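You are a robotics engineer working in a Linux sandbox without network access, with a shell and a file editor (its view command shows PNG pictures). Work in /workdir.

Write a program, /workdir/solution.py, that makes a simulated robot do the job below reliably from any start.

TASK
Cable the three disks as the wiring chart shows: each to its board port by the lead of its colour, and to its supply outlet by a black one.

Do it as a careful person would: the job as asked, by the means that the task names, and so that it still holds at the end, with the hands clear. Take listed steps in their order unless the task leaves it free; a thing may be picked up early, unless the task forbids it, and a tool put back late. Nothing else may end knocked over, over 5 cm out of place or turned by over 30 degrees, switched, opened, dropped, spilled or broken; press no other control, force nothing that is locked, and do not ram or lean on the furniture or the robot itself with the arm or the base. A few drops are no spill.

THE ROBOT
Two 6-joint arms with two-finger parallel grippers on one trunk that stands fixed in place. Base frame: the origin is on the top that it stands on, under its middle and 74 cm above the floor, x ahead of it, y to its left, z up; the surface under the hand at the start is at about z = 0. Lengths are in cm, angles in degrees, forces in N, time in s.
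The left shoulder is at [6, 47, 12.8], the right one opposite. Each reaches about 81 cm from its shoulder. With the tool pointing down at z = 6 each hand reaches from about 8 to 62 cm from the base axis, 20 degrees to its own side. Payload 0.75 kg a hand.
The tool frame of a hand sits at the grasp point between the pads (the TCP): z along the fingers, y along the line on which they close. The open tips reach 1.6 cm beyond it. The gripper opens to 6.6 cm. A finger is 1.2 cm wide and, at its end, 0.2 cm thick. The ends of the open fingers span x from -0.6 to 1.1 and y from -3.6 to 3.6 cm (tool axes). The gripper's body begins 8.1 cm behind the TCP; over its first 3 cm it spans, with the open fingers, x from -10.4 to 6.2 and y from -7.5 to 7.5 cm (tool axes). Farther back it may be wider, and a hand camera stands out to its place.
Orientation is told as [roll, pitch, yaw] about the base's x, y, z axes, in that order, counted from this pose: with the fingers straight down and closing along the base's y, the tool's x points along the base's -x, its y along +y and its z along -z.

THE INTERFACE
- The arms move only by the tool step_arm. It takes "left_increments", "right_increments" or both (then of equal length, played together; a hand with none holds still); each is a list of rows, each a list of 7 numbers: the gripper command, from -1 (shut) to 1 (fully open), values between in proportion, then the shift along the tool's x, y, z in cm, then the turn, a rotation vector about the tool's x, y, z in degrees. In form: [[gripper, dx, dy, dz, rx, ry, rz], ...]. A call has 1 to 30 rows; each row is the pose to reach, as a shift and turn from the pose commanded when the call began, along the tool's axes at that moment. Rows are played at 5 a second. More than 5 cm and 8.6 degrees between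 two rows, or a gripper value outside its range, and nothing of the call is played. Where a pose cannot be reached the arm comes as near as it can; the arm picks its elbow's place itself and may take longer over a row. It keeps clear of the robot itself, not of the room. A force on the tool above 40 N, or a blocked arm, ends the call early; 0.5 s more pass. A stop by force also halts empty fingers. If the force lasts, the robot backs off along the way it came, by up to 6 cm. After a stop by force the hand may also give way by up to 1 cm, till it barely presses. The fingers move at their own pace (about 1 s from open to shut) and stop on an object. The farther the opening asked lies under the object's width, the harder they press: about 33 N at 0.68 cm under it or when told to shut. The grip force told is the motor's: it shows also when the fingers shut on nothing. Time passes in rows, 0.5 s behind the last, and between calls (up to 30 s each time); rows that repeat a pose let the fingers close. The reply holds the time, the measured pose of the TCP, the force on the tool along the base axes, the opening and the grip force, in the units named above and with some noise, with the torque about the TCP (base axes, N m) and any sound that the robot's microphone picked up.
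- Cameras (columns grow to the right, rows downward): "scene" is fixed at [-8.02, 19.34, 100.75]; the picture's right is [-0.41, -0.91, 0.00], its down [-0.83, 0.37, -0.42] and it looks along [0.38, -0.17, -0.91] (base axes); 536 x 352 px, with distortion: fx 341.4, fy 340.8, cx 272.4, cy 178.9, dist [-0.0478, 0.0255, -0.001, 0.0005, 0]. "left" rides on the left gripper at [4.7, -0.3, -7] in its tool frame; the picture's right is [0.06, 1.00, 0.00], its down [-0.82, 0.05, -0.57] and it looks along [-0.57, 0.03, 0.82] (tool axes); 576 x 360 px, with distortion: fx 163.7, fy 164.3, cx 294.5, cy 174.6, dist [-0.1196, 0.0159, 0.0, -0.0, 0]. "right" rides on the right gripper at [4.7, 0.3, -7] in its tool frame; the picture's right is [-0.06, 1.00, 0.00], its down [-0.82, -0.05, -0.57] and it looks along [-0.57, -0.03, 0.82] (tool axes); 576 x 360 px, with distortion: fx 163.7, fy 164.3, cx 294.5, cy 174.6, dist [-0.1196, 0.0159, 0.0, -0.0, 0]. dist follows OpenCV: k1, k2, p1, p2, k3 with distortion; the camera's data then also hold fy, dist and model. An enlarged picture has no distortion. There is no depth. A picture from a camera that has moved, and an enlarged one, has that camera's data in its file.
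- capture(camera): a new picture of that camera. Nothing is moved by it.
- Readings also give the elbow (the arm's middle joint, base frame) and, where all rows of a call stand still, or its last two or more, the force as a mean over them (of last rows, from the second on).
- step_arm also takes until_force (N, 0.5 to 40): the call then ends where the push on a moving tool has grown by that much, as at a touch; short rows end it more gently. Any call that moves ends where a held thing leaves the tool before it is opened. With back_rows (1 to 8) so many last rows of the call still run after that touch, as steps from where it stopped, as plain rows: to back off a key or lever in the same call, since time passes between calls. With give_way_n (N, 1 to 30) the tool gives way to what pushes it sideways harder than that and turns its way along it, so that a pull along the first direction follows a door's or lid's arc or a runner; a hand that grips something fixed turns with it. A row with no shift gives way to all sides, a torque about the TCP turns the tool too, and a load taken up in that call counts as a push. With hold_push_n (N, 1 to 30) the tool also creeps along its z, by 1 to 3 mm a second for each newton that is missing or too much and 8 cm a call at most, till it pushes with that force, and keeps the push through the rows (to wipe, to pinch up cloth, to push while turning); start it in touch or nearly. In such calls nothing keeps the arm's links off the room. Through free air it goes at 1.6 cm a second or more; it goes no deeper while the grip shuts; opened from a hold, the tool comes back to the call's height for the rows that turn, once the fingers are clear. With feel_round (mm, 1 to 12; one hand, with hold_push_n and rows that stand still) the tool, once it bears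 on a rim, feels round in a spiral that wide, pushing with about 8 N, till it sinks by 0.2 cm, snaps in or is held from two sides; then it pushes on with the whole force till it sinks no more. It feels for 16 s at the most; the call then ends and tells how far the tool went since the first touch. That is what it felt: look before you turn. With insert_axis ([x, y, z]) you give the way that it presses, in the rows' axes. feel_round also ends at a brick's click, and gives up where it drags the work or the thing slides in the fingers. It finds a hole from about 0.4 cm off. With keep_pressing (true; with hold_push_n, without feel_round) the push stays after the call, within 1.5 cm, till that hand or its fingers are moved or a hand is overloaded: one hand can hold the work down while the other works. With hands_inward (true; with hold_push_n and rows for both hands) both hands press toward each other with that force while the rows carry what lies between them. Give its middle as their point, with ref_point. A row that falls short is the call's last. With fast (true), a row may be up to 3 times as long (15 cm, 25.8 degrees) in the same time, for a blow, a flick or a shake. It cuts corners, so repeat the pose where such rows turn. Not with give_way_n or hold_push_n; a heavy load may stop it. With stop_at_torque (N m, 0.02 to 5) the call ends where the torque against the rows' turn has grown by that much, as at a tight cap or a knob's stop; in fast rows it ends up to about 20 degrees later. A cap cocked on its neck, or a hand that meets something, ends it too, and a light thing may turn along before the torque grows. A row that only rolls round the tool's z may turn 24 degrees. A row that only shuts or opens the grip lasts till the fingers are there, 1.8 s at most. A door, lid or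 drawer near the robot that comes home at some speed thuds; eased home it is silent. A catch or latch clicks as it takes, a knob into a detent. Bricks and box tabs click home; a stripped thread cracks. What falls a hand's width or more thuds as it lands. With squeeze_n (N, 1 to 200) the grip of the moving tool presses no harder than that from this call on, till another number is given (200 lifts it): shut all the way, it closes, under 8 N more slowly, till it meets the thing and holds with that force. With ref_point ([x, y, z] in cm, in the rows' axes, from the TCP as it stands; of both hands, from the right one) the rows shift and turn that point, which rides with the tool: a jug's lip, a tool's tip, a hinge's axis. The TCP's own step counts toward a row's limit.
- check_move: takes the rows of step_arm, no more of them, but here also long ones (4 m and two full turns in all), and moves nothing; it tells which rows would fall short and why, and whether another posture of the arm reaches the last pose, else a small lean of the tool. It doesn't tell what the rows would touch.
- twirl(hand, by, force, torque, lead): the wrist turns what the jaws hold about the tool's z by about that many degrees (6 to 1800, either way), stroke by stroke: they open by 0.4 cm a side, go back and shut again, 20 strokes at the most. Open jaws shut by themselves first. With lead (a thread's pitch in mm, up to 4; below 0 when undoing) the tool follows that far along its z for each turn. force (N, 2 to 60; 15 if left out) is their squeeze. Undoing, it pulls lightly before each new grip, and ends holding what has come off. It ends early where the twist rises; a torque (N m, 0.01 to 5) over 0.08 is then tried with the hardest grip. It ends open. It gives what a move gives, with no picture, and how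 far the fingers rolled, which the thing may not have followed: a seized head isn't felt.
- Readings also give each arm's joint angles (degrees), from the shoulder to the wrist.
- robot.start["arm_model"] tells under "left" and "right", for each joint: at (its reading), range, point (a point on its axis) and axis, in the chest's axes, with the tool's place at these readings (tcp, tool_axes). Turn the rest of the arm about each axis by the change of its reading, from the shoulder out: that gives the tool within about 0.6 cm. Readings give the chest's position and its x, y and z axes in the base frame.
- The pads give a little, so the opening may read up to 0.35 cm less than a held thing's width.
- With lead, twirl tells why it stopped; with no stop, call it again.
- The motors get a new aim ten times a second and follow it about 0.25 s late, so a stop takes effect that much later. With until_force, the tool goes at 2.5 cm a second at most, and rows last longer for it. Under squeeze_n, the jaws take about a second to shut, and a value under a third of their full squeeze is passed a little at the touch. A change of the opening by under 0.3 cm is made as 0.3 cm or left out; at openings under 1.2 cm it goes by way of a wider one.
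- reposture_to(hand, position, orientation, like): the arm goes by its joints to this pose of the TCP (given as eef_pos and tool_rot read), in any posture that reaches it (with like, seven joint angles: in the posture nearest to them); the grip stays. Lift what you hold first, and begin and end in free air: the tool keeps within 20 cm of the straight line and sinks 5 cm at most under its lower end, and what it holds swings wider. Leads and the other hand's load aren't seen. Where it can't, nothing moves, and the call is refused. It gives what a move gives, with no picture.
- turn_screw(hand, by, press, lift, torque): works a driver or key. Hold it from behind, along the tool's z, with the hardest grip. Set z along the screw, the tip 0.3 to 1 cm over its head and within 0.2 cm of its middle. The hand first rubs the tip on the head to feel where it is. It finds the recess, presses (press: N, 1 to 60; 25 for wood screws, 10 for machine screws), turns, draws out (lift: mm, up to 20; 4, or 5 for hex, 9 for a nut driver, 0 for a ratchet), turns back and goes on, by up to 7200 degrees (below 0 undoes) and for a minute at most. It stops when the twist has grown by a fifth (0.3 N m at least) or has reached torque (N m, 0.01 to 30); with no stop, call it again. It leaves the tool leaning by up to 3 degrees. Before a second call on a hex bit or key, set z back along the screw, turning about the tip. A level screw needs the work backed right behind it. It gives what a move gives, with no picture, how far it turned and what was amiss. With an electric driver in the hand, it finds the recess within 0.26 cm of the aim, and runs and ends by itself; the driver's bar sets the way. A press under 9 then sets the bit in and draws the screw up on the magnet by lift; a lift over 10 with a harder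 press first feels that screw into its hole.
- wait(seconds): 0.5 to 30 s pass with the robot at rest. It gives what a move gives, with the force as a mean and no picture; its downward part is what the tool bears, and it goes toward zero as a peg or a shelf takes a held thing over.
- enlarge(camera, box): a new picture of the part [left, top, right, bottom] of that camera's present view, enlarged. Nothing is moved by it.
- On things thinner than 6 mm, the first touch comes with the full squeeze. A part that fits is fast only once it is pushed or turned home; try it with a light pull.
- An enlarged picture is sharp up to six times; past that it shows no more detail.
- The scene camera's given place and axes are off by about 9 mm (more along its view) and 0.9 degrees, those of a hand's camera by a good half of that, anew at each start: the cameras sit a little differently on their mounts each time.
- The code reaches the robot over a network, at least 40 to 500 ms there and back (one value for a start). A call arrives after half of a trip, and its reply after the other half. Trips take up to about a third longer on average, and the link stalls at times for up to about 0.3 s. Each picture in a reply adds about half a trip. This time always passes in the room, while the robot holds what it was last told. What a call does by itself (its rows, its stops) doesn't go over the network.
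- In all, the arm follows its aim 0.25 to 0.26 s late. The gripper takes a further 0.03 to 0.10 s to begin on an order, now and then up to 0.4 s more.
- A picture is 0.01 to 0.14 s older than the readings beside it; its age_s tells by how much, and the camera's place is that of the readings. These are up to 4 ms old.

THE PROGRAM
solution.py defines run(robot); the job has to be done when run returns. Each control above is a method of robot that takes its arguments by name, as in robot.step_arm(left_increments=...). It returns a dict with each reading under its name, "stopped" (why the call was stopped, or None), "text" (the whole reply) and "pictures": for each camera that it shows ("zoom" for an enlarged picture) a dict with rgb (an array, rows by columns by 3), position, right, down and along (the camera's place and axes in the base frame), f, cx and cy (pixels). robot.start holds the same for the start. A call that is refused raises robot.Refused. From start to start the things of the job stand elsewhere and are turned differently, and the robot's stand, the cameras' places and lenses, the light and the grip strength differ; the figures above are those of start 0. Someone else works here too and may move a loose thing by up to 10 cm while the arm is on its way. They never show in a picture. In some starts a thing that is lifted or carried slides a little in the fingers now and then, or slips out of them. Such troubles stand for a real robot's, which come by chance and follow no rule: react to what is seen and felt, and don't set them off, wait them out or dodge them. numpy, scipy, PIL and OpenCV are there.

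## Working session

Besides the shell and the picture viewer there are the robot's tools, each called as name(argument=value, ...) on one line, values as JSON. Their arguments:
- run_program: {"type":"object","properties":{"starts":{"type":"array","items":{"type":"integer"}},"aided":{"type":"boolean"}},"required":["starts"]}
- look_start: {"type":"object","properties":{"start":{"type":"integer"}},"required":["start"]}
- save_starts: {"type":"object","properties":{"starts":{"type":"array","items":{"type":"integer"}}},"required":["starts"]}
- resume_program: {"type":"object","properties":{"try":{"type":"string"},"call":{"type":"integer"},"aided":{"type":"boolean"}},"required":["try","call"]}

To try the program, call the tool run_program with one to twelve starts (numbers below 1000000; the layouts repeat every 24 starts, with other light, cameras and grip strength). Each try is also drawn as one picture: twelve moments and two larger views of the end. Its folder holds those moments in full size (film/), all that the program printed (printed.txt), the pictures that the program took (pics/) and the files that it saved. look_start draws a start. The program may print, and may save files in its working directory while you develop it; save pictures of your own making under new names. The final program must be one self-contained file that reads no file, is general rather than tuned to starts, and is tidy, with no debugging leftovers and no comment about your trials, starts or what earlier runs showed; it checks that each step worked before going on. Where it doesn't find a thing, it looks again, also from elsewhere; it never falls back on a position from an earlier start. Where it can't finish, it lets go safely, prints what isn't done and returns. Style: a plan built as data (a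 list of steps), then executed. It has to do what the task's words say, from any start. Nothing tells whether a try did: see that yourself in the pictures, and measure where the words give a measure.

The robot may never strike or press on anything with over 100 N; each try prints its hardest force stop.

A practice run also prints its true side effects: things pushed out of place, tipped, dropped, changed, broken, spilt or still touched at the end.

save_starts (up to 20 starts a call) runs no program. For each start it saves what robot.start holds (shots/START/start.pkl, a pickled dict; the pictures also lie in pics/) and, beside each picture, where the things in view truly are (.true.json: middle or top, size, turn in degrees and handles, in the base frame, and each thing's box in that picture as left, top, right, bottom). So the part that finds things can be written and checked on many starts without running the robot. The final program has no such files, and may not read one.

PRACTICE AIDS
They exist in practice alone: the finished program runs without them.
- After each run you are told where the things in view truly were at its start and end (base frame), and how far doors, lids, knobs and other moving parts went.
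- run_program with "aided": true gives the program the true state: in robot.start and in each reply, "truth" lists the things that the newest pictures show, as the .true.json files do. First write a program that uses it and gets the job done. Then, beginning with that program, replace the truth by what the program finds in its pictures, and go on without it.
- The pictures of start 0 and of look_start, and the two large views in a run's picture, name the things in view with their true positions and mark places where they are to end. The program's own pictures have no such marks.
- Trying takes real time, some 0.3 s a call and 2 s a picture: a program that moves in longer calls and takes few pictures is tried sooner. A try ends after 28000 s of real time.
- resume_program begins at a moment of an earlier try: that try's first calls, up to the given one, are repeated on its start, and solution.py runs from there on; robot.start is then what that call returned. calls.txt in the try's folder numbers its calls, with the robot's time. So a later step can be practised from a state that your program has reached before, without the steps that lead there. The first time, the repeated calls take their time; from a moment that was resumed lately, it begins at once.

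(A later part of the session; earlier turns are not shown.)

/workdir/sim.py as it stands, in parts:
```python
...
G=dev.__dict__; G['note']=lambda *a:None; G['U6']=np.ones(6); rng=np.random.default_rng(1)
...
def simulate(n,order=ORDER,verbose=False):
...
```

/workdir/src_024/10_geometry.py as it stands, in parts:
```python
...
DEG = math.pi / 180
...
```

```bash
cd /workdir && cat src/75_taking.py
```

```text
# ---------------------------------------------------------------- taking hold of a lead

SLANT = 50 * DEG  # between the fingers and a plug that they hold
HELD_SPREAD = (0.3, 0.2, 0.3, 3 * DEG, 4 * DEG, 2 * DEG)
CLOSE_SPREAD = (0.5, 0.5, 0.5, 5 * DEG, 3 * DEG, 4 * DEG)
HANDED_SPREAD = (0.25, 0.25, 0.25, 2 * DEG, 3 * DEG, 2 * DEG)
HALF_TURN = pose(rotation=rot_z(math.pi))


def gripping(slant=SLANT, depth=0.25, turned=False, back=NOSE + 1.15):
    """The hand's pose in the frame of a plug, with the pads on its narrow sides."""
    R = rot_y(-slant) @ rot_z(math.pi * turned)
    return pose(np.array([-depth, 0, -back]) - R[:, 2] * TIP, R)


GRIPS = {"held": gripping(), "pinched": gripping(165 * DEG, 0.0, True, 0.55)}


def upright(middle, azimuth):
    """The pose of a plug with its nose down, for a hand that points toward the azimuth."""
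    return pose(middle, pointing(azimuth, 0)) @ inverse(MIDDLE)


def backed(hand, distance):
    return hand @ pose((0, 0, -distance))


def raised(T, height):
    return shifted(T, UP * height)


def around(place, half):
    return apply(place @ MIDDLE, cube((0, 0, 0), half))


def reach(arm, hand):
    """The joint angles for a pose of the hand that is close by."""
    path = arm.track([hand], slack=0)
    if path is None:
        raise Trouble(f"the {arm.side} arm can't reach")
    return path[-1]


def straight_to(arm, hand, start):
    """Joint angles along a straight line from the pose start to the pose hand, or None."""
    paths = (arm.track([start], angles) for angles in arm.postures(hand))
    return next((path[::-1] for path in paths if path is not None), None)


def ease(angles):
    """0 for postures well away from a straight elbow and a straight wrist, below 0 near them."""
    angles = np.atleast_2d(angles) / DEG
    return min(angles[:, 2].min() - 45, 0) / 8 + min(np.abs(angles[:, 4]).min() - 20, 0) / 10


def check_grip(arm, kind, state):
    """Feel that the fingers have shut on a plug's narrow sides."""
    if not (kind.nose_width if state == "pinched" else kind.width) - 0.33 < arm.width < kind.width + 0.1:
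        raise Trouble(f"the {arm.side} hand has no good hold of the plug")


def check_hold(body, end):
    """See that the plug is in the fingers, and where."""
    arm = end.arm
    check_grip(arm, end.kind, end.state)
    picture = body.look(arm, around(end.plug, (0.6, 2.2, 2.3)))
    place, share = refit_plug(picture, end.colour, end.kind, end.plug, HELD_SPREAD, 0.9)
    note("hold", arm.width, share, difference(end.plug, place) / U6)
    if share < 0.4:
        raise Trouble(f"the plug isn't where the {arm.side} hand should have it")
    end.become(end.state, arm, inverse(arm.hand) @ place)


def at_rest(body, arm, end, place, spread, error):
    """The pose of a plug within error of place, once two sightings agree; else the mean of several."""
    seen = [place]
    while len(seen) < 7:
        picture = body.look(arm, around(seen[-1], (0.6, 1.8 + error, 1.8 + error)))
        place, share = refit_plug(picture, end.colour, end.looks, seen[-1], spread, error)
        note("close in", share, difference(seen[-1], place) / U6)
        if share < 0.4:
            raise Trouble("the plug isn't where it was")
        if np.linalg.norm(middle_of(place) - middle_of(seen[-1])) < 0.25:
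            return place
        seen.append(place)
        error = max(error, 1.2)
        body.wait(0.7)
    return shifted(place, np.mean([middle_of(T) for T in seen[1:]], 0) - middle_of(place))


def close_in(body, arm, end, place, grip, spread):
    """Bring the open fingers to a plug, looking again on the way, and shut them. Returns its pose."""
    path = straight_to(arm, place @ grip, backed(place @ grip, 7))
    if path is None:
        raise Trouble(f"the {arm.side} arm can't reach the plug")
    body.travel({arm: path[0]})
    for distance, error in ((2.0, 1.5), (0.0, 0.9)):
        place = at_rest(body, arm, end, place, spread, error)
        body.nudge(arm, backed(place @ grip, distance))
    note("at grasp", difference(place @ grip, arm.hand) / U6)
    body.grip(arm, 0)
    return place


def withdraw(body, arm, opening):
    """Open the fingers and draw the hand back."""
    body.grip(arm, opening)
    arm.load, hand = np.zeros(3), arm.hand_at(arm.aim)
    body.glide(arm, backed(hand, 3), raised(backed(hand, 6), 3), speed=2.0)


def lift(body, end):
    """Raise a plug straight up, as far as that goes, till the other end is off the table."""
    arm, plug = end.arm, end.arm.hand_at(end.arm.aim) @ end.place
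    inward = unit((arm.chain.shoulder - plug[:3, 3]) * (1, 1, 0))
    for height, shift, tilt in itertools.product((40, 32, 24, 16, 10), (0, 8, -8, 16), (50, 25, 0)):
        high = pose(plug[:3, 3] + inward * shift * height / 40 + UP * height, plug[:3, :3] @ rot_y(tilt * height / 40 * DEG))
        hands = [T @ inverse(end.place) for T in (raised(plug, 7), high)]
        path = arm.track(hands)
        if path is not None and body.room.clearance({arm: path[5:]}).min() > 1:
            return body.glide(arm, *hands, speed=2.0)
    raise Trouble(f"the {arm.side} arm can't lift the lead")


def pick(body, lead, end, arm, plug, grip, state):
    """Pick a plug off the table, and lift it till the other one hangs."""
    rest(body, body.other(arm))
    nearest = sorted((other for other in body.plugs if other.colour == plug.colour),
                     key=lambda other: gap(other.place, plug.place)[0])
    body.plugs = [other for other in body.plugs if not any(other is near for near in nearest[:2])]
    arm.opening = end.kind.width + 1.4
    place = close_in(body, arm, end, plug.place, grip, LYING_SPREAD)
    end.become(state, arm, inverse(arm.hand) @ place)
    lead.other(end).become("hanging")
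    check_hold(body, end)
    lift(body, end)


def dangling(body, end):
    """Joint angles, best first, in which a hand points down over the table, high enough for its lead to hang."""
    room, arm, found = body.room, end.arm, []
    for x, y, turn in itertools.product((-17, -21, -25), (6, 12, 18, 24), (0, -30, 30)):
        point = np.array([apply(room.tray, (x, 0, 0))[0], -arm.chain.sign * y, CABLE + 8])
        for angles in arm.postures(pose(point, pointing(turn * DEG - outward(arm), 8 * DEG)))[:1]:
            margin = min(room.distances(point * (1, 1, 0.2), True) - 6, point[0] - TABLE_EDGE - 10, 2)
            found.append((margin + ease(angles) - np.abs(angles - arm.aim).sum() / 2, angles))
    return room.best_first(found)[:5]


def meeting_places(body, end):
    """Joint angles, best first, in which a hand holds its plug nose up so that the other one hangs
    before the other hand, each with the pose that this plug should then have."""
    room, holder, taker, found = body.room, end.arm, body.other(end.arm), []
    for x, y, z, turn in itertools.product((-17, -21, -25), (0, 6, 12, 18, -8), (11, 17), (0, -20, 20, -40, 40)):
        point = np.array([apply(room.tray, (x, 0, 0))[0], holder.chain.sign * y, z])
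        azimuth = outward(holder) + turn * DEG
        top = pose(point + UP * (CABLE + LENGTH + 2) - heading(azimuth) * 4.4, pointing(azimuth, -150 * DEG))
        holds = [angles for way in (top, top @ HALF_TURN)[:1 + (end.state == "pinched")]
                 for angles in holder.postures(way @ inverse(end.place))]
        takes = [taker.postures(upright(point, azimuth + k * DEG) @ GRIPS["held"]) for k in (-25, 0, 25)]
        if holds and all(takes):
            takes = np.array([postures[0] for postures in takes])
            margin = min(room.clearance({taker: takes}, True).min(), room.distances(point) - 4,
                         room.apart({holder: holds[0], taker: takes}).min() - 3)
            backdrop = room.backdrop(point + UP - heading(azimuth) * 0.6, point) if end.colour == "black" else 9
            merit = ease(takes) + ease(holds[0]) + min(margin, 4) + min(backdrop, 9) / 3
            found.append((merit - abs(turn) / 40 - abs(y - 6) / 30 - z / 15, (holds[0], upright(point, azimuth))))
    return room.best_first(found)


def hang(body, lead, end):
    """Hold one end up so that the other hangs still before the other hand."""
    rest(body, body.other(end.arm))
    if end.plug[2, 2] < -0.5:
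        body.travel(*({end.arm: angles} for angles in dangling(body, end)))
    meetings = meeting_places(body, end)[:5]
    reached = body.travel(*({end.arm: angles} for angles, _ in meetings))[end.arm]
    lead.other(end).become("hanging", None, next(place for angles, place in meetings if angles is reached))
    note("meeting", middle_of(lead.other(end).place), yaw_of(lead.other(end).place) / DEG, reached / DEG)
    body.wait(2)


def find_hanging(body, end, arm):
    """Find a plug that hangs, from views with plain table behind it."""
    room, middle, azimuth = body.room, middle_of(end.place), yaw_of(end.place) + math.pi
    views, pictures, best = [], [], (0.0, None)
    for turn, pitch in itertools.product(range(-60, 61, 20), (12, 25, 38)):
        hand = arm.watching(middle, azimuth + turn * DEG, pitch * DEG, 23)
        angles, eye = body.free_posture(arm, [hand], 0.0), (hand @ arm.mount)[:3, 3]
        if angles is not None:
            backdrop = room.backdrop(eye, middle) if end.colour == "black" else 9
            views.append((min(backdrop, 9) - abs(turn) / 20 + pitch / 15, (angles, unit(eye - middle))))
    for angles, direction in room.best_first(views):
        if len(pictures) == 5 or best[0] > 0.4:
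            break
        if all(direction @ unit(picture.camera[:3, 3] - middle) < math.cos(24 * DEG) for picture in pictures):
            body.travel({arm: angles})
            pictures.append(body.look(arm, cube(middle, 4.5)))
            for earlier in pictures[-3:-1]:
                found = hanging_plug([earlier, pictures[-1]], end.colour, end.kind, end.place, 6.0)
                note("hanging", found[0], middle_of(found[1]) - middle, found[1][:3, 2], wrap(yaw_of(found[1]) - azimuth, math.pi) / DEG)
                best = max(best, found, key=lambda fit: fit[0])
    if best[0] < 0.3:
        raise Trouble("the hanging plug is nowhere to be seen")
    return best[1]


def find_in_reach(body, lead, end, arm):
    """Hang a plug before a hand and find it; if it faces an awkward way, turn it."""
    holder, grip = lead.other(end).arm, GRIPS["held"]
    hang(body, lead, lead.other(end))
    for _ in range(3):
        place = find_hanging(body, end, arm)
        path = straight_to(arm, place @ grip, backed(place @ grip, 7))
        if path is not None and body.room.clearance({arm: path}).min() > 1.5 and ease(path) > -1.6:
            return place
        turn = np.clip(wrap(yaw_of(end.place) - yaw_of(place)), -50 * DEG, 50 * DEG)
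        about = pose(middle_of(end.place), rot_z(turn)) @ pose(-middle_of(place))
        rest(body, arm)
        hand = about @ holder.hand_at(holder.aim)
        body.travel(*({holder: angles} for angles in holder.postures(hand)))
        body.wait(3)
    raise Trouble(f"the {arm.side} arm can't get at the hanging plug")


def turn_over(body, lead, end, arm):
    """Turn a plug from nose up to nose down, pointing at the other hand so that no cable winds round the fingers."""
    target, found = lead.other(end).anchor({})[0], []
    for pitch, turn, distance in itertools.product((50, 65, 35), (0, -20, 20, -40, 40), (12, 10)):
        hand = backed(pose(target, pointing(turn * DEG - outward(arm), pitch * DEG)), distance)
        for before in arm.postures(hand @ HALF_TURN)[:1]:
            for after in arm.postures(hand, before):
                margin = body.room.margins({arm: np.linspace(before, after, 9)}).min()
                found.append((min(margin, 1) - abs(turn) / 60 - np.abs(after).sum() / 9, (before, after)))
    if not found:
        raise Trouble(f"the {arm.side} arm can't turn its plug over")
    for angles in body.room.best_first(found)[0]:
        body.travel({arm: angles})


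def take(body, lead, end, arm):
    """Take a plug that hangs from the other hand by the whole lead."""
    place = find_in_reach(body, lead, end, arm)
    arm.opening = end.kind.width + 2.6
    place = close_in(body, arm, end, place, GRIPS["held"], CLOSE_SPREAD)
    end.become("held", arm, inverse(arm.hand) @ place)
    check_hold(body, end)


def handing_postures(body, lead, end, arm, grip):
    """Joint angles, best first, in which a hand offers its plug to the other one."""
    room, giver, other, found = body.room, end.arm, lead.other(end), []
    if other.state == "seated":
        places = itertools.product((-2, -6, -10), other.socket[1, 3] + np.arange(-12, 13, 6), (17, 22, 27))
    else:
        places = itertools.product((-17, -22), np.arange(-12, 13, 6) - room.tray[1, 3], (34, 39))
    for place, turn, tilt in itertools.product(places, range(-75, 76, 25), (-15, 10, 35, 60, 85)):
        azimuth = turn * DEG + outward(giver if end.state == "pinched" else arm)
        plug = pose(apply(room.tray, place), lying(azimuth) @ rot_y(tilt * DEG))
        gives, takes = giver.postures(plug @ inverse(end.place)), arm.postures(plug @ grip)
        if gives and takes and arm.postures(backed(plug @ grip, 7)):
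            goals = {giver: gives[0], arm: takes[0]}
            margin = min(room.clearance(goals)[0] - 2.5, room.clearance(goals, True)[0], lead.slack({giver: gives[0][None]})[0])
            backdrop = room.backdrop((plug @ grip @ arm.mount)[:3, 3], middle_of(plug))
            merit = ease(gives[0]) + ease(takes[0]) + 2 * min(margin, 2) + min(backdrop, 6) / 3
            found.append((merit - np.abs(gives[0] - giver.aim).sum() / 6, gives[0]))
    return room.best_first(found)


def hand_over(body, lead, end, arm, state):
    """Take a plug out of the other hand's fingers, which then let go."""
    giver = end.arm
    rest(body, arm)
    body.travel(*({giver: angles} for angles in handing_postures(body, lead, end, arm, GRIPS[state])[:5]))
    check_hold(body, end)
    note("handing", middle_of(end.plug), end.plug[:3, 2], giver.aim / DEG)
    arm.opening = end.kind.width + 1.6
    place = close_in(body, arm, end, end.plug, GRIPS[state], HANDED_SPREAD)
    note("against giver", difference(end.plug, place) / U6, arm.width)
    check_grip(arm, end.kind, state)
    end.become(state, arm, inverse(arm.hand) @ place)
    withdraw(body, giver, end.kind.width + 1.6)
    check_hold(body, end)
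    rest(body, giver)


def let_go(body, lead, end, arm):
    """Let go of one end, so that it hangs from the other hand or from the other end's socket."""
    keeper, hand = lead.other(end), arm.hand_at(arm.aim)
    if keeper.arm:
        choices = []
        for angles in dangling(body, keeper):
            beside = backed(pose(keeper.anchor({keeper.arm: angles})[0], hand[:3, :3]), 12)
            choices += [{keeper.arm: angles, arm: posture} for posture in arm.postures(beside)[:1]]
        body.travel(*choices)
    end.become("hanging" if keeper.arm else "loose")
    withdraw(body, arm, OPEN if keeper.arm else end.kind.width + 1.5)
    rest(body, arm)
```

```bash
cd /workdir && cat src/80_plugging.py sim.py x6.py xlib.py
```

```text
# ---------------------------------------------------------------- plugging in

FORCES = (4, 13, 21, 28, 33)  # newtons
SPOTS = ((0, 0), (-0.1, 0), (0.1, 0), (-0.2, 0), (0.2, 0), (0, 0.08), (0, -0.08), (-0.12, 0.06), (-0.12, -0.06))
PLAY = np.array([0.35, 0.7, 0.4, 0.5, 0.6, 0.4]) * DEG  # a joint that has turned so far has taken up its friction
RIM = 0.6  # a plug on a socket's rim stands out by about this much
HOME = 0.22  # a plug that stands out by more than this isn't home


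def way_in(room, arm, end, place):
    """Joint angles from above a socket down to where a plug at this place in the hand is home, or None."""
    hand = room.tray @ end.socket @ inverse(place)
    path = straight_to(arm, hand, raised(hand, NOSE + 5))
    return path if path is not None and room.clearance({arm: path[-1]}, opening=3.0)[0] > 0.1 else None


def well_held(end):
    """Whether a plug sits in the fingers so that it can be pushed home."""
    tip = apply(inverse(end.place), (0, 0, TIP))
    return abs(tip[0]) < 0.75 and -LENGTH < tip[2] < -NOSE - 0.5 and 30 * DEG < end.slant < 72 * DEG


def waiting_postures(room, lead, end, arm, path):
    """Joint angles, best first, in which a hand keeps its end of a lead close by while the other
    arm goes along path."""
    waiter, anchor, found = end.arm, lead.other(end).anchor({arm: path[-1]})[0], []
    for x, y, z, turn in itertools.product((0, -5, -10), (10, 13, 16, 19), (0, 5, 10), (0, 35, 70)):
        point = anchor + room.tray[:3, :3] @ (x, -waiter.chain.sign * y, z)
        R = pointing(waiter.chain.sign * (90 - turn) * DEG, (80 if end.state == "pinched" else 50) * DEG)
        for angles in waiter.postures(pose(point - R @ apply(end.place, (0, 0, -LENGTH - STUB)), R))[:1]:
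            paths = {arm: path[[0, -1]], waiter: np.array([angles] * 2)}
            margin = min(room.apart(paths).min() - 2.5, room.clearance({waiter: angles})[0] - 2, lead.slack(paths).min())
            if margin > -1:
                merit = 2 * min(margin, 1.5) + min(room.clearance({waiter: angles}, True)[0], 1) / 3 + ease(angles)
                found.append((merit - np.abs(angles - waiter.aim).sum() / 2, angles))
    return room.best_first(found)


def sight_socket(body, arm, end, plug):
    """The pose that a plug would have when home, as the hand's camera tells it."""
    tray = body.room.tray
    picture = body.look(arm, apply(tray @ end.socket, cube((-3, 0, 0), (3, 9, 4))))
    picture.cover(around(plug, (0.6, end.kind.width / 2 + 0.1, 1.6)))
    seen, share = fit_shape(TRAY, [(picture, picture.camera)], tray, np.array([0.3] * 3 + [0.6 * DEG] * 3),
                            (9, 7, 5, 4, 3, 2, 2))
    picture.e.update(tray=seen)
    note("socket", share, difference(tray @ end.socket, seen @ end.socket) / U6)
    if share < 0.35:
        raise Trouble(f"{end.name} can't be seen")
    return seen @ end.socket


def line_up(body, arm, end):
    """Look at a plug just over its socket, and at that. Returns the pose that it will have when home."""
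    body.nudge(arm, raised(body.room.tray @ end.socket, RIM + 1.3) @ inverse(end.place))
    check_hold(body, end)
    if not well_held(end):
        raise Trouble("the plug has slid in the fingers")
    return sight_socket(body, arm, end, end.plug)


def set_down(body, arm, end, socket):
    """Lower a plug's nose onto a socket.

    The joints come from the same side each time, so the hand misses alike, which is made up for."""
    def angles_for(plug):
        return reach(arm, inverse(arm.miss) @ plug @ inverse(end.place))

    over = raised(socket, RIM + 0.55)
    side = np.where(angles_for(over) - angles_for(socket) > -0.02 * DEG, PLAY, -PLAY)
    for _ in range(4):
        high, hand = angles_for(over), arm.hand_at(arm.aim)
        start = reach(arm, raised(hand, max(arm.hand_at(high)[2, 3] - hand[2, 3], 0)))
        body.play({arm: [start] + [high + side * k for k in (1, 1, 0.6, 0.25, 0)]}, hold=1)
        arm.miss = arm.hand @ inverse(arm.hand_at(arm.aim))
        note("err", difference(over, end.plug) / U6)
        if np.linalg.norm(difference(over, end.plug)[:2]) < 0.04:
            break
    body.play({arm: np.linspace(arm.aim, angles_for(raised(socket, RIM - 0.25)), 4)[1:]})


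def press(body, arm, end, force):
    """Push a plug down with a force, the hand keeping its place."""
    strain = arm.strain_for(end.place[:3, 3], -UP * force)
    body.play({arm: [arm.aim] * 3}, 2, np.linspace(arm.strain, strain, 4)[1:])


def push(body, arm, end, socket):
    """Push a plug harder and harder while it goes in. Tells whether it has got past the rim."""
    out = math.inf
    for force in FORCES:
        press(body, arm, end, force)
        note("push", force, difference(socket, end.plug) / U6, arm.force)
        before, out = out, -difference(socket, end.plug)[2]
        if before - out < 0.04 and (out > RIM - 0.15 or force > 25):
            break
    return out < RIM - 0.15


def draw_out(body, arm, end, socket):
    """Pull a plug up, harder and harder, till it is clear of its socket."""
    out = -difference(socket, end.plug)[2]
    body.glide(arm, raised(arm.hand_at(arm.aim), max(RIM + 0.6 - out, 0.5)), speed=0.6)
    for force in (8, 16, 24, 31):
        note("pull", force, difference(socket, end.plug) / U6, arm.force)
        if -difference(socket, end.plug)[2] > RIM + 0.15:
            return
        press(body, arm, end, -force)
    if -difference(socket, end.plug)[2] < RIM + 0.15:
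        raise Trouble(f"the plug doesn't come out of {end.name}")


def standing_out(body, arm, end, socket):
    """By how much the plug in a hand stands out of its socket, as the camera sees it."""
    picture, kind = body.look(arm, around(socket, (0.6, 3.2, 3.2))), end.kind.sunk()
    place, share = refit_plug(picture, end.colour, kind, end.plug, HELD_SPREAD, 0.5)
    picture.cover(around(place, (0.6, kind.width / 2 + 0.1, 1.5)))
    tray, seen = fit_shape(TRAY, [(picture, picture.camera)], socket @ inverse(end.socket),
                           np.array([0.1] * 3 + [0.1 * DEG] * 3), (9, 7, 5, 3, 2))
    eye, shoulder = apply(inverse(tray @ end.socket), [picture.camera[:3, 3], apply(place, (kind.thickness / 2, 0, -NOSE))])
    shoulder += (eye - shoulder) * (kind.thickness / 2 - shoulder[0]) / (eye - shoulder)[0]
    picture.e.update(tray=tray, socket=end.socket, given=socket)
    note("stands out", share, seen, shoulder + (0, 0, NOSE), difference(end.plug, place) / U6, difference(socket, tray @ end.socket)[:3])
    return -shoulder[2] - NOSE if share > 0.4 and abs(shoulder[1]) < 0.2 else math.inf


def insert(body, arm, end):
    """Try spot after spot on a socket till the plug goes home. Returns its pose then."""
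    for count, spot in enumerate(SPOTS):
        if count % 3 == 0:
            socket = line_up(body, arm, end)
        note("spot", spot)
        set_down(body, arm, end, socket @ pose((*spot, 0)))
        entered = push(body, arm, end, socket)
        if standing_out(body, arm, end, socket) < HOME and entered:
            press(body, arm, end, 1)
            return socket
        if entered:
            draw_out(body, arm, end, socket)
    draw_out(body, arm, end, socket)
    raise Trouble(f"the plug doesn't go into {end.name}")


def plug_in(body, lead, end, arm):
    """Put a plug into its socket and let go; the other hand follows if it has the other end."""
    room, other = body.room, lead.other(end)
    path = way_in(room, arm, end, end.place)
    if path is None:
        end.state = "lifted"
        raise Trouble(f"the {arm.side} arm can't reach {end.name}")
    if other.arm:
        for each in lead.ends:
            if each.state == "held" and each.plug[2, 2] > 0.3:
                turn_over(body, lead, each, each.arm)
        path = way_in(room, arm, end, end.place)
        body.travel(*({arm: path[0], other.arm: angles} for angles in waiting_postures(room, lead, other, arm, path)[:5]))
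    else:
        body.travel({arm: path[0]})
    end.become("seated", None, insert(body, arm, end))
    withdraw(body, arm, end.kind.width + 0.6)
    room.wiring += lead.arch() * (other.state == "seated")
    rest(body, arm)


def unplug(body, lead, end, arm):
    """Pull a plug out of its socket again, so that the other end hangs from it."""
    rest(body, body.other(arm))
    arm.opening = end.kind.width + 1.0
    place = close_in(body, arm, end, end.place, GRIPS["held"], HANDED_SPREAD)
    check_grip(arm, end.kind, "held")
    end.become("held", arm, inverse(arm.hand) @ place)
    lead.other(end).become("hanging")
    draw_out(body, arm, end, place)
    body.glide(arm, raised(arm.hand_at(arm.aim), 10))
    check_hold(body, end)


import dev
from dev import *
import traceback
G=dev.__dict__; G['note']=lambda *a:None; G['U6']=np.ones(6); rng=np.random.default_rng(1)
class Pic:
    e={}
    def __init__(s,c): s.camera=c
ROWS=[0]; SING=[0]
def play(self,paths,hold=0,strains=None):
    ROWS[0]+=len(next(iter(paths.values()))); SING[0]+=np.any([np.abs(np.array(r)[:,4])<STRAIGHT_WRIST for r in paths.values()],axis=0).sum()
    for arm,rows in paths.items():
        arm.told=arm.joints=rows[-1]-arm.offsets; arm.reading=arm.command=arm.chain.tool(arm.told)
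        if arm.opening>0: arm.width=arm.opening
def grip(self,arm,opening,**o): arm.opening=opening; arm.width=opening or 1.48
Body.play=play; Body.grip=grip; Body.wait=lambda s,t:None; Body.look=lambda s,arm,*a,**k:Pic(arm.hand@arm.mount); Body.reposture=lambda s,a,q:None; G['check_grip']=lambda *a:None
G['check_hold']=lambda b,e:None
G['refit_plug']=lambda p,c,k,g,s,e:(g,0.9)
HID={}
def hanging(pics,colour,kind,guess,reach):
    end=[e for e in BODY.room.lead.ends if e.state=='hanging'][0]; holder=BODY.room.lead.other(end).arm; key=id(end.place)
    if key not in HID: HID[key]=(end.place,inverse(holder.hand)@pose(rng.normal(0,1.5,3))@end.place@motion(np.r_[0,0,0,rng.normal(0,8,2)*DEG,rng.normal(0,20)*DEG]))
    return 0.7,holder.hand@HID[key][1]
G['hanging_plug']=hanging
G['sight_socket']=lambda body,arm,end,plug: body.room.tray@end.socket
G['push']=lambda *a:True
G['standing_out']=lambda *a:0.0
_way=Room.way
def way(self,goals):
    t=time.time(); r=_way(self,goals)
    if DBG and (r is None or time.time()-t>3):
        paths={a:np.linspace(a.aim,q,9) for a,q in goals.items()}
        print('   way',r is not None,round(time.time()-t,1),[(a.side,(a.aim/DEG).round(),(q/DEG).round()) for a,q in goals.items()]); print(self.margins(paths).round(1))
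    return r
Room.way=way; DBG=len(sys.argv)>2 and sys.argv[2]=='d'
def layout(n):
    f='layouts.pkl'; D=pickle.load(open(f,'rb')) if glob.glob(f) else {}
    return D[n]
def simulate(n,order=ORDER,verbose=False):
    global BODY
    tray,chart,plugs=layout(n); body=BODY=Body(FakeRobot(n)); room=body.room; room.tray,room.chart=tray,chart
    body.plugs=[Sighting(s,c,{'data':DATA,'wide':WIDE,'thick':THICK}[k],T) for s,c,k,T in plugs]
    for arm in body.arms: play(body,{arm:REST[None]})
    leads=leads_for(room,{1:('red',1,1),2:('yellow',2,2),3:('blue',3,3)}); t0=time.time(); ROWS[0]=SING[0]=0; out=[]
    for k in order:
        lead=room.lead=leads[k]; s=f'{lead.colour[:3]}{k[0]}:'
        try:
            for step in plan_lead(body,lead):
                s+=f' {step.action.__name__[:4]}-{step.arm.side[0]}{lead.ends.index(step.end)}'; t=time.time()
                step.action(body,lead,step.end,step.arm,*step.details)
                if time.time()-t>4: s+=f'[{time.time()-t:.0f}s]'
        except Trouble as e:
            s+=f' !!{e} @'+'/'.join(f.name for f in traceback.extract_tb(e.__traceback__)[1:])
            for arm in body.arms: arm.opening=OPEN; arm.load=np.zeros(3); play(body,{arm:REST[None]})
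        out.append(s)
    print(n,tray[:2,3],f'{time.time()-t0:.0f}s rows',ROWS[0],'singular',SING[0]); print('   '+'\n   '.join(s for s in out if verbose or '!!' in s or '[' in s))
if __name__=='__main__':
    for n in eval(sys.argv[1]): simulate(n,verbose=len(sys.argv)>2)
def run(robot):
  body=begin(robot); L,R=body.arms
  try:
    TAG[0]='chart'; wiring=study_chart(body); note(wiring,body.room.chart[:3,3],body.room.tray[:3,3],yaw_of(body.room.tray)/DEG)
    TAG[0]='scan'; scan_table(body); note([(p.colour[:3]+p.kind.name[0],round(p.score,2),middle_of(p.place)[:2].round().tolist()) for p in body.plugs])
    leads=leads_for(body.room,wiring)
    for k in ORDER:
        fit_lead(body,leads[k]); dump(body)
        TAG[0]='end'
        if watch(body,R,apply(body.room.tray,(2,0,10)),20*DEG,45*DEG,38): body.look(R,tray_points(body.room.tray)+UP*4)
        rest(body,R)
        if any(e.state!='seated' for e in leads[k].ends): break
    print('STATES',[e.state for l in leads.values() for e in l.ends])
  except Trouble as e: print('TROUBLE',e)
  finally: dump(body)
import pickle,time,os
np.set_printoptions(precision=2,suppress=True,linewidth=200)
LOG=[]; TAG=['']
U6=np.array([1,1,1,DEG,DEG,DEG])
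def spy_on(body):
    look=body.look
    def spy(arm,*a,**k):
        p=look(arm,*a,**k); LOG.append(dict(side=arm.side,reading=arm.reading,joints=arm.joints,width=arm.width,camera=p.camera,hand=arm.hand,data=dict(rgb=p.rgb,f=p.f,cx=p.centre[0],cy=p.centre[1]),covered=np.packbits(p.covered),tag=TAG[0])); p.e=LOG[-1]; return p
    body.look=spy
def dump(body,name='log.pkl'):
    pickle.dump(dict(log=LOG,tray=body.room.tray,arms={a.side:dict(offsets=a.offsets,bend=a.bend,mount=a.mount,given=a.given_mount) for a in body.arms}),open(name,'wb'))
def truth(robot,key,cam='scene'):
    for t in robot.capture(camera=cam).get('truth',[]):
        if key in t['name'] and 'plug' in t['name']: print('     T',t['name'][:3],t['centre'],t['size'],'yaw',t['yaw'],'tilt',t['tilt'])
def begin(robot):
    body=Body(robot)
    rest(body,*body.arms); locate_tray(body)
    for arm in (body.right,body.left): learn_arm(body,arm)
    spy_on(body); return body
def gr(theta,x=0.0,back=1.15):
    R=rot_y(-theta*DEG); return pose(np.array([x,0,-NOSE-back])-R[:,2]*TIP,R)
def back(T,d): return T@pose((0,0,-d))
def note(*a): print('  ',*[round(float(x),2) if isinstance(x,(float,np.floating)) else x for x in a])
_refit=refit_plug
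def refit_plug(picture,colour,kind,guess,spread,error):
    r=_refit(picture,colour,kind,guess,spread,error); picture.e.update(kind=kind.name,guess=guess,place=r[0],share=r[1],colour=colour); return r
```

```bash
cd /workdir && cat src/30_tray.py src/40_plug.py
```

```text
# ---------------------------------------------------------------- the tray

# Tray frame: origin on the table under the row of board ports, x toward the disks, y to the left.
PLATE = (-11.06, 11.83, -16.47, 16.47, 0.0, 0.86)
BOARD = (-10.38, 3.58, 0.72, 15.70, 1.63, 1.79)
SUPPLY = (-10.35, -0.44, -15.67, -2.23, 0.86, 7.10)
HEAT_SINK = (-9.39, -5.8, 9.07, 13.0, 1.79, 3.24)
PORT_Y = (12.7, 8.2, 3.7)
OUTLET_Y = (-4.51, -9.01, -13.51)
DISK_Y = (10.5, 0.0, -10.5)
DISK_X, DISK_TOP = 8.89, 11.15


def level_rectangle(x0, x1, y0, y1, z):
    return [(x0, y0, z), (x0, y1, z), (x1, y1, z), (x1, y0, z)]


def tray_shape():
    shape = Shape()
    for box in (PLATE, BOARD, SUPPLY):
        shape.add_box(box)
    shape.boxes.append(HEAT_SINK)
    for y in PORT_Y:
        shape.add_label(level_rectangle(-3.51, -1.27, y - 1.12, y + 1.12, BOARD[5]))
        shape.add_box((-0.43, 0.43, y - 0.9, y + 0.9, BOARD[5], 2.65))
    for y in OUTLET_Y:
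        shape.add_label(level_rectangle(-5.41, -3.37, y - 1.01, y + 1.01, SUPPLY[5]))
        shape.boxes.append((-2.63, -1.47, y - 0.9, y + 0.9, SUPPLY[5], 7.96))
    for y in DISK_Y:
        shape.add_label([(8.41, y + side * 3.02, z) for side, z in ((-1, 3.14), (1, 3.14), (1, 10.71), (-1, 10.71))])
        shape.add_box((8.42, 9.36, y - 3.5, y + 3.5, 2.72, DISK_TOP))
        shape.add_box((8.13, 9.65, y - 3.8, y + 3.8, PLATE[5], 2.72))
        shape.add_box((8.46, 9.32, y + 0.9, y + 2.7, DISK_TOP, 11.99))
        shape.boxes.append((8.46, 9.32, y - 2.75, y - 0.05, DISK_TOP, 11.99))
    return shape


TRAY = tray_shape()


def tray_features(picture):
    """Brightness and greenness, each of about unit contrast."""
    red, green, blue = np.moveaxis(picture.soft, 2, 0)
    return np.dstack([picture.soft.mean(2) / 6, (green - np.maximum(red, blue * 0.95)) / 2.0])


def top_template(box, labels, green, step):
    """How the top of the board or the supply looks from above, and the labels' places in it."""
    middle = np.array([box[0] + box[1], box[2] + box[3]]) / 2
    x, y = (middle[k] + np.arange(-n, n + 1) * step for k, n in enumerate(
        (round((box[1] - box[0] + 1.6) / 2 / step), round((box[3] - box[2] + 1.6) / 2 / step))))
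    x, y = np.meshgrid(x, y)
    inside = (x > box[0]) & (x < box[1]) & (y > box[2]) & (y < box[3])
    template = np.dstack([np.where(inside, 0.0, 0.5), np.where(inside, green, 0.0)])
    for lx, ly in labels:
        template[(np.abs(x - lx) < 1.05) & (np.abs(y - ly) < 1.05)] = (1.2, 0.0)
    return template.astype(np.float32), middle


def find_tray(picture, middle):
    """The tray's pose from a picture that shows the board and the supply, and the fit's share."""
    step, size = 0.33, (130, 200)
    parts = [(BOARD, [(-2.4, y) for y in PORT_Y], 1.0), (SUPPLY, [(-4.4, y) for y in OUTLET_Y], 0.0)]
    templates = [top_template(*part, step) for part in parts]
    features, best = tray_features(picture), (-1.0,)
    for yaw in np.arange(-36, 37, 4) * DEG:
        maps = []
        for (box, _, _), (template, offset) in zip(parts, templates):
            plane = pose((*middle, box[5]), rot_z(yaw)) @ pose((*offset, 0))
            flat, _ = picture.flat(features, plane, np.add(size, template.shape[1::-1]) - 1, step)
            flat += np.random.default_rng(0).normal(0, 0.03, flat.shape).astype(np.float32)
            maps.append(cv2.matchTemplate(flat, template, cv2.TM_CCOEFF_NORMED))
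        total = maps[0] + cv2.dilate(maps[1], np.ones((11, 11), np.uint8))
        row, column = np.unravel_index(total.argmax(), total.shape)
        if total[row, column] > best[0]:
            near = np.full_like(total, -1)
            window = np.s_[max(row - 5, 0):row + 6, max(column - 5, 0):column + 6]
            near[window] = maps[1][window]
            cells = [(column, row), np.unravel_index(near.argmax(), near.shape)[::-1]]
            best = (total[row, column], [pose((*middle, 0), rot_z(yaw)) @ pose(
                (*((np.array(cell) - (np.array(size) - 1) / 2) * step), 0)) for cell in cells])
    points = [[(*label, box[5]) for label in labels] for box, labels, _ in parts]
    seen = picture.project(np.concatenate([apply(T, p) for T, p in zip(best[1], points)]))
    points, guess = np.concatenate(points), best[1][0]
    spread = np.array([2, 2, 1.5, 3 * DEG, 3 * DEG, 4 * DEG])
    d = least_squares(lambda d: np.r_[(picture.project(apply(guess @ motion(d), points)) - seen).ravel() / 2,
                                      d / spread], np.zeros(6)).x
    return fit_shape(TRAY, [(picture, picture.camera)], guess @ motion(d), spread, (7, 6, 5, 4, 3, 2, 2))


# ---------------------------------------------------------------- plugs

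NOSE, LENGTH, ROUND, BEVEL = 0.8, 3.0, 0.13, 0.06
# Colours as the logarithms of red over green and of green over blue.
HUES = {"table": (0.23, 0.40), "black": (0.02, 0.05), "red": (0.85, 0.17),
        "yellow": (0.19, 1.05), "blue": (-0.55, -0.44), "green": (-0.4, 0.34)}


def corners_of(box):
    return np.array(list(itertools.product(box[:2], box[2:4], box[4:])), float)


class Plug:
    """A kind of plug. Its frame lies at the tip of the nose, z pointing on, y along the width."""

    def __init__(self, name, thickness, width, nose_thickness, nose_width):
        self.name, self.thickness, self.width, self.nose_width = name, thickness, width, nose_width
        x, y, nx, ny = thickness / 2, width / 2, nose_thickness / 2, nose_width / 2
        self.body = corners_of((ROUND - x, x - ROUND, ROUND - y, y - ROUND, ROUND - LENGTH, -NOSE - ROUND))
        self.nose = np.vstack([corners_of((-nx, nx, -ny, ny, -NOSE, -BEVEL)),
                               corners_of((BEVEL - nx, nx - BEVEL, BEVEL - ny, ny - BEVEL, -BEVEL, 0))])
        self.tail = corners_of((-0.25, 0.25, -0.25, 0.25, -LENGTH - 1, -LENGTH))
        self.boxes = [(-x, x, -y, y, -LENGTH, -NOSE), (BEVEL - nx, nx - BEVEL, BEVEL - ny, ny - BEVEL, -NOSE - 0.1, 0),
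                      (-0.35, 0.35, -0.4, 0.4, -LENGTH - 1.5, 0.1 - LENGTH)]
        self.outlines = [(self.body, ROUND), (self.nose, 0.0)]

    def sunk(self):
        """This kind with its nose out of sight in a socket."""
        kind = copy.copy(self)
        kind.outlines, kind.boxes = self.outlines[:1], self.boxes[::2]
        return kind

    def marks(self, picture, place, spacing=5):
        """As Shape.marks, for the outlines of the body and the nose."""
        shape, eye = Shape(), inverse(place)[:3, 3]
        shape.boxes = self.boxes
        for corners, radius in self.outlines:
            hull = cv2.convexHull(picture.pixels(apply(place, corners)).astype(np.float32), returnPoints=False)
            for a, b in outline(list(corners[hull[:, 0]])):
                normal = unit(np.cross(a - eye, b - eye))
                normal *= radius * np.sign(normal @ (a - corners.mean(0)))
                if radius or max(a[2], b[2]) > -0.1:
                    shape.add([(a + normal, b + normal)])
        return shape.marks(picture, place, spacing)

    def drawn(self, R, step, half):
        """Body with tail, nose, and a ring round both, seen along z with the plug turned by R."""
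        layers = []
        for parts in ((self.body + np.sign(self.body - self.body.mean(0)) * ROUND * 0.7, self.tail), (self.nose,)):
            layer = np.zeros((2 * half + 1,) * 2, np.uint8)
            for corners in parts:
                pixels = ((corners + (0, 0, LENGTH / 2)) @ R.T)[:, :2] / step + half
                cv2.fillConvexPoly(layer, cv2.convexHull((pixels * 16).round().astype(np.int32)), 1, shift=4)
            layers.append(layer)
        both = layers[0] | layers[1]
        ring = cv2.dilate(both, disc(0.5 / step)) - cv2.dilate(both, disc(0.1 / step))
        return [np.float32(layer / max(layer.sum(), 1)) for layer in (layers[0], both - layers[0], ring)]


DATA = Plug("data", 0.8, 1.6, 0.56, 1.4)
WIDE = Plug("wide", 0.8, 2.5, 0.56, 2.24)
THICK = Plug("thick", 1.1, 1.6, 0.84, 1.3)
MIDDLE = pose((0, 0, -LENGTH / 2))


def disc(radius):
    return cv2.getStructuringElement(cv2.MORPH_ELLIPSE, (2 * round(radius) + 1,) * 2)


def kinds_of(colour):
    return (WIDE, THICK) if colour == "black" else (DATA,)


def colour_masks(picture):
    """For each colour of a lead, and for the table, which pixels have it."""
    light = np.log(picture.soft ** 2 + 4)
    hue = light[..., :2] - light[..., 1:]
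    wood = np.linalg.norm(hue - HUES["table"], axis=2) < 0.16
    level = 110.0
    if wood.mean() > 0.05:
        hue -= np.clip(np.median(hue[wood], axis=0) - HUES["table"], -0.1, 0.1)
        level = np.median(picture.rgb[wood])
    label = np.argmin([np.linalg.norm(hue - value, axis=2) for value in HUES.values()], axis=0)
    masks = {name: label == k for k, name in enumerate(HUES)}
    dark = picture.rgb.max(2) < 0.4 * level
    masks["black"] = (masks["black"] & (picture.rgb.min(2) < 1.15 * level)) | (masks["table"] & dark)
    return {name: mask.astype(np.float32) for name, mask in masks.items()}


def match_plug(views, colour, points, choices):
    """The best of choices, pairs of a kind and a rotation, for a plug with its middle at one of points.

    views are pairs of a picture and its masks. Returns a score of up to 1, the kind and the pose."""
    step, half, centre = 0.08, 36, points.mean(0)
    scores = np.zeros((len(choices), len(points)), np.float32)
    for picture, masks in views:
        eye = picture.camera[:3, 3]
        plane = pose(centre, axes(centre - eye, picture.camera[:3, 1]))
        local = (points - eye) @ plane[:3, :3]
        cells = (local[:, :2] / local[:, 2:] * np.linalg.norm(centre - eye) / step).round().astype(int)
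        reach = np.abs(cells).max()
        (own, shown), (dark, _) = (picture.flat(masks[name], plane, (2 * (half + reach) + 1,) * 2, step)
                                   for name in (colour, "black"))
        own, dark = (np.where(shown, layer, 0.3).astype(np.float32) for layer in (own, dark))
        for row, (kind, R) in zip(scores, choices):
            body, nose, ring = kind.drawn(plane[:3, :3].T @ R, step, half)
            score = (cv2.matchTemplate(own, 0.7 * body - ring, cv2.TM_CCORR)
                     + cv2.matchTemplate(dark, 0.3 * nose, cv2.TM_CCORR))
            row += score[cells[:, 1] + reach, cells[:, 0] + reach] / len(views)
    choice, point = np.unravel_index(scores.argmax(), scores.shape)
    kind, R = choices[choice]
    return float(scores.max()), kind, pose(points[point], R) @ inverse(MIDDLE)


def grid(centre, reaches, step):
    return np.stack(np.meshgrid(*(np.arange(-reach, reach + 1e-6, step) for reach in reaches)), -1).reshape(-1, 3) + centre


def middle_of(place):
    return apply(place, MIDDLE[:3, 3])


def fit_plug(kind, pictures, guess, spread, error=0.25):
    """Fit a plug that is within about error of guess to its outline in pictures."""
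    last = pictures[-1]
    reach = np.clip(error * last.f / np.linalg.norm(guess[:3, 3] - last.camera[:3, 3]), 3, 24)
    reaches = np.geomspace(reach, max(2.0, reach / 6), 6).round().astype(int)
    return fit_shape(kind, [(picture, picture.camera) for picture in pictures], guess, np.array(spread), reaches)


def refit_plug(picture, colour, kind, guess, spread, error):
    """Fit a plug that may have shifted by error, seeking it by its colour and by its outline."""
    points = apply(guess, grid(MIDDLE[:3, 3], (0, error, error), 0.1))
    starts = [guess, match_plug([(picture, colour_masks(picture))], colour, points, [(kind, guess[:3, :3])])[2]]
    starts += [guess @ MIDDLE @ pose(rotation=rot_y(k * spread[4])) @ inverse(MIDDLE) for k in (-3, 3)]
    local = inverse(picture.camera) @ guess
    for depth in np.array([-1.5, 0, 1.5]) * spread[0]:
        place = shifted(local, unit(middle_of(local)) * depth)
        scale = middle_of(place)[2] / picture.f
        slide, _ = best_slide(kind, picture, place, round(error / scale))
        starts.append(picture.camera @ shifted(place, (*(slide * scale), 0)))
    fits = [fit_plug(kind, [picture], start, spread) for start in starts]
    return fit_plug(kind, [picture], max(fits, key=lambda fit: fit[1])[0], spread, 0.12)


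def lying(azimuth):
    """The axes of a plug that lies flat with its nose toward azimuth."""
    return pointing(azimuth + math.pi, -90 * DEG)


Sighting = collections.namedtuple("Sighting", "score colour kind place")
LYING_SPREAD = (0.15, 0.5, 0.5, 10 * DEG, 2 * DEG, 2 * DEG)


def plugs_on_table(picture, colours, centre, size, free):
    """Sightings of plugs in a window on the table. free tells which points may hold one."""
    step, masks, eye = 0.1, colour_masks(picture), picture.camera[:3, 3]
    plane, cells, found = pose((*centre[:2], 0.5)), (np.array(size) / step).astype(int), []
    for colour in colours:
        flat, shown = picture.flat(masks[colour], plane, cells, step)
        depth = ndimage.distance_transform_edt(cv2.morphologyEx(
            ((flat > 0.5) & shown).astype(np.uint8), cv2.MORPH_CLOSE, disc(1))) * step
        depth = cv2.GaussianBlur(depth, (0, 0), 2.0)
        peaks = (depth > 0.4) & (depth < 1.6) & (depth >= cv2.dilate(depth, disc(14)))
        for row, column in np.argwhere(peaks):
            point = apply(plane, (*((column, row) - (cells - 1) / 2) * step, 0))
            if not free(point):
                continue
            choices = [(kind, lying(azimuth * DEG)) for kind in kinds_of(colour) for azimuth in range(0, 360, 10)]
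            score, kind, place = match_plug([(picture, masks)], colour, grid(point, (0.9, 0.9, 0), 0.1), choices)
            if score > 0.5:
                ray = middle_of(place) - eye
                place = shifted(place, ray * ((kind.thickness / 2 - eye[2]) / ray[2] - 1))
                place, share = fit_plug(kind, [picture], place, LYING_SPREAD)
                found.append(Sighting(score * share, colour, kind, place))
    return found


HANGING_SPREAD = (0.5, 0.5, 0.5, 8 * DEG, 8 * DEG, 12 * DEG)


def hanging_plug(pictures, colour, kind, guess, reach):
    """The score and the pose of a plug that hangs within reach of guess, from pictures from unlike sides."""
    views, place = [(picture, colour_masks(picture)) for picture in pictures], guess
    for points, tilt in ((grid(0, (reach, reach, 0.8 * reach), reach / 20), 18), (grid(0, (0.8, 0.8, 0.8), 0.16), 10)):
        choices = [(kind, place[:3, :3] @ rot(np.array([a, b, 0.0]) * tilt * DEG)) for a in (-1, 0, 1) for b in (-1, 0, 1)]
        score, _, place = match_plug(views, colour, points + middle_of(place), choices)
    fits = [fit_plug(kind, pictures, place @ MIDDLE @ motion(np.array([0, 0, 0, *turn]) * DEG) @ inverse(MIDDLE), HANGING_SPREAD, 0.3)
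            for turn in itertools.product((-7, 7), (-7, 7), (-22, 0, 22))]
    place, share = fit_plug(kind, pictures, max(fits, key=lambda fit: fit[1])[0], HANGING_SPREAD, 0.15)
    return score * share, place
```

```bash
cd /workdir && export OMP_NUM_THREADS=1 && timeout 550 python3 sim.py "(5,)" d 2>&1 | head -120
```

```text
5 [23.01 -6.41] 11s rows 1277 singular 33
   yel2: pick-l0 take-r1 plug-l0 plug-r1
   bla2: pick-r1 hand-l1 take-r0 !!there is no free way for the arm @take/find_in_reach/hang/travel
   blu3: pick-l1 take-r0 plug-r0 plug-l1
   bla1: pick-l0 take-r1 !!there is no free way for the arm @take/find_in_reach/hang/travel
   red1: pick-l0 take-r1 plug-l0 plug-r1
   bla3: !!there is no way to fit it @plan_lead
```

View /workdir/start0/pics/000_scene.png

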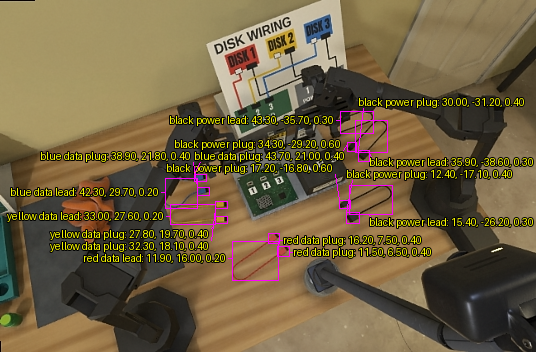

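```bash
cd /workdir && export OMP_NUM_THREADS=1 && cat > t12.py <<'E'
import sys; sys.argv=['x']
from sim import *
import sim
_m=G['meeting_places']; _d=G['dangling']
def mp(body,end):
    r=_m(body,end); print('  meetings',len(r),end.state,end.arm.side,round(end.slant/DEG),end.place[:3,1].round(2)); return r
def dg(body,end):
    r=_d(body,end); print('  dangling',len(r)); return r
G['meeting_places']=mp; G['dangling']=dg
for n in (5,9,12,16): simulate(n,verbose=True)
E
timeout 550 python3 t12.py
```

```text
  meetings 83 held left 50 [ 0.  1. -0.]
  meetings 0 pinched left -165 [ 0. -1.  0.]
  meetings 83 held left 50 [0. 1. 0.]
  meetings 0 lifted left -130 [-0. -1. -0.]
  meetings 83 held left 50 [-0.  1. -0.]
5 [23.01 -6.41] 12s rows 1277 singular 33
   yel2: pick-l0 take-r1 plug-l0 plug-r1
   bla2: pick-r1 hand-l1 take-r0 !!there is no free way for the arm @take/find_in_reach/hang/travel
   blu3: pick-l1 take-r0 plug-r0 plug-l1
   bla1: pick-l0 take-r1 !!there is no free way for the arm @take/find_in_reach/hang/travel
   red1: pick-l0 take-r1 plug-l0 plug-r1
   bla3: !!there is no way to fit it @plan_lead
  meetings 88 held left 50 [-0.  1.  0.]
  meetings 88 held right 50 [0. 1. 0.]
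  meetings 88 held left 50 [-0.  1. -0.]
  meetings 80 held right 68 [-0.  1.  0.]
  meetings 80 held left 68 [0. 1. 0.]
9 [29.4 -0.8] 18s rows 1713 singular 63
   yel2: pick-l0 take-r1 plug-l0 plug-r1
   bla2: pick-r1 take-l0 plug-l0 plug-r1
   blu3: pick-l1 take-r0 plug-r0 plug-l1
   bla1: pick-r1 take-l0 !!the hanging plug is nowhere to be seen @take/find_in_reach/find_hanging
   red1: pick-l0 take-r1 plug-l0 plug-r1
   bla3: !!there is no way to fit it @plan_lead
  meetings 87 held left 50 [0. 1. 0.]
  meetings 0 pinched left -165 [ 0. -1. -0.]
  meetings 87 held left 50 [-0.  1. -0.]
  meetings 87 held right 50 [ 0.  1. -0.]
  meetings 87 held left 50 [-0.  1.  0.]
12 [33.52 -6.96] 13s rows 1572 singular 17
   yel2: pick-l1 take-r0 plug-r0 plug-l1
   bla2: pick-r1 hand-l1 take-r0 !!there is no free way for the arm @take/find_in_reach/hang/travel
   blu3: pick-l1 take-r0 plug-r0 plug-l1
   bla1: pick-r1 take-l0 plug-l0 plug-r1
   red1: pick-l0 take-r1 plug-l0 plug-r1
   bla3: !!there is no way to fit it @plan_lead
  meetings 87 lifted left 50 [ 0.  1. -0.]
  meetings 0 pinched left -165 [ 0. -1. -0.]
  meetings 0 pinched left -165 [-0. -1. -0.]
16 [ 28.24 -26.62] 5s rows 716 singular 0
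   yel2: pick-l0 take-r1 !!the hanging plug is nowhere to be seen @take/find_in_reach/find_hanging
   bla2: pick-r1 hand-l1 take-r0 !!there is no free way for the arm @take/find_in_reach/hang/travel
   blu3: !!there is no way to fit it @plan_lead
   bla1: pick-r1 hand-l1 take-r0 !!there is no free way for the arm @take/find_in_reach/hang/travel
   red1: pick-r1 hand-l1 !!the right arm can't reach @hand_over/withdraw/glide
   bla3: !!there is no way to fit it @plan_lead
```

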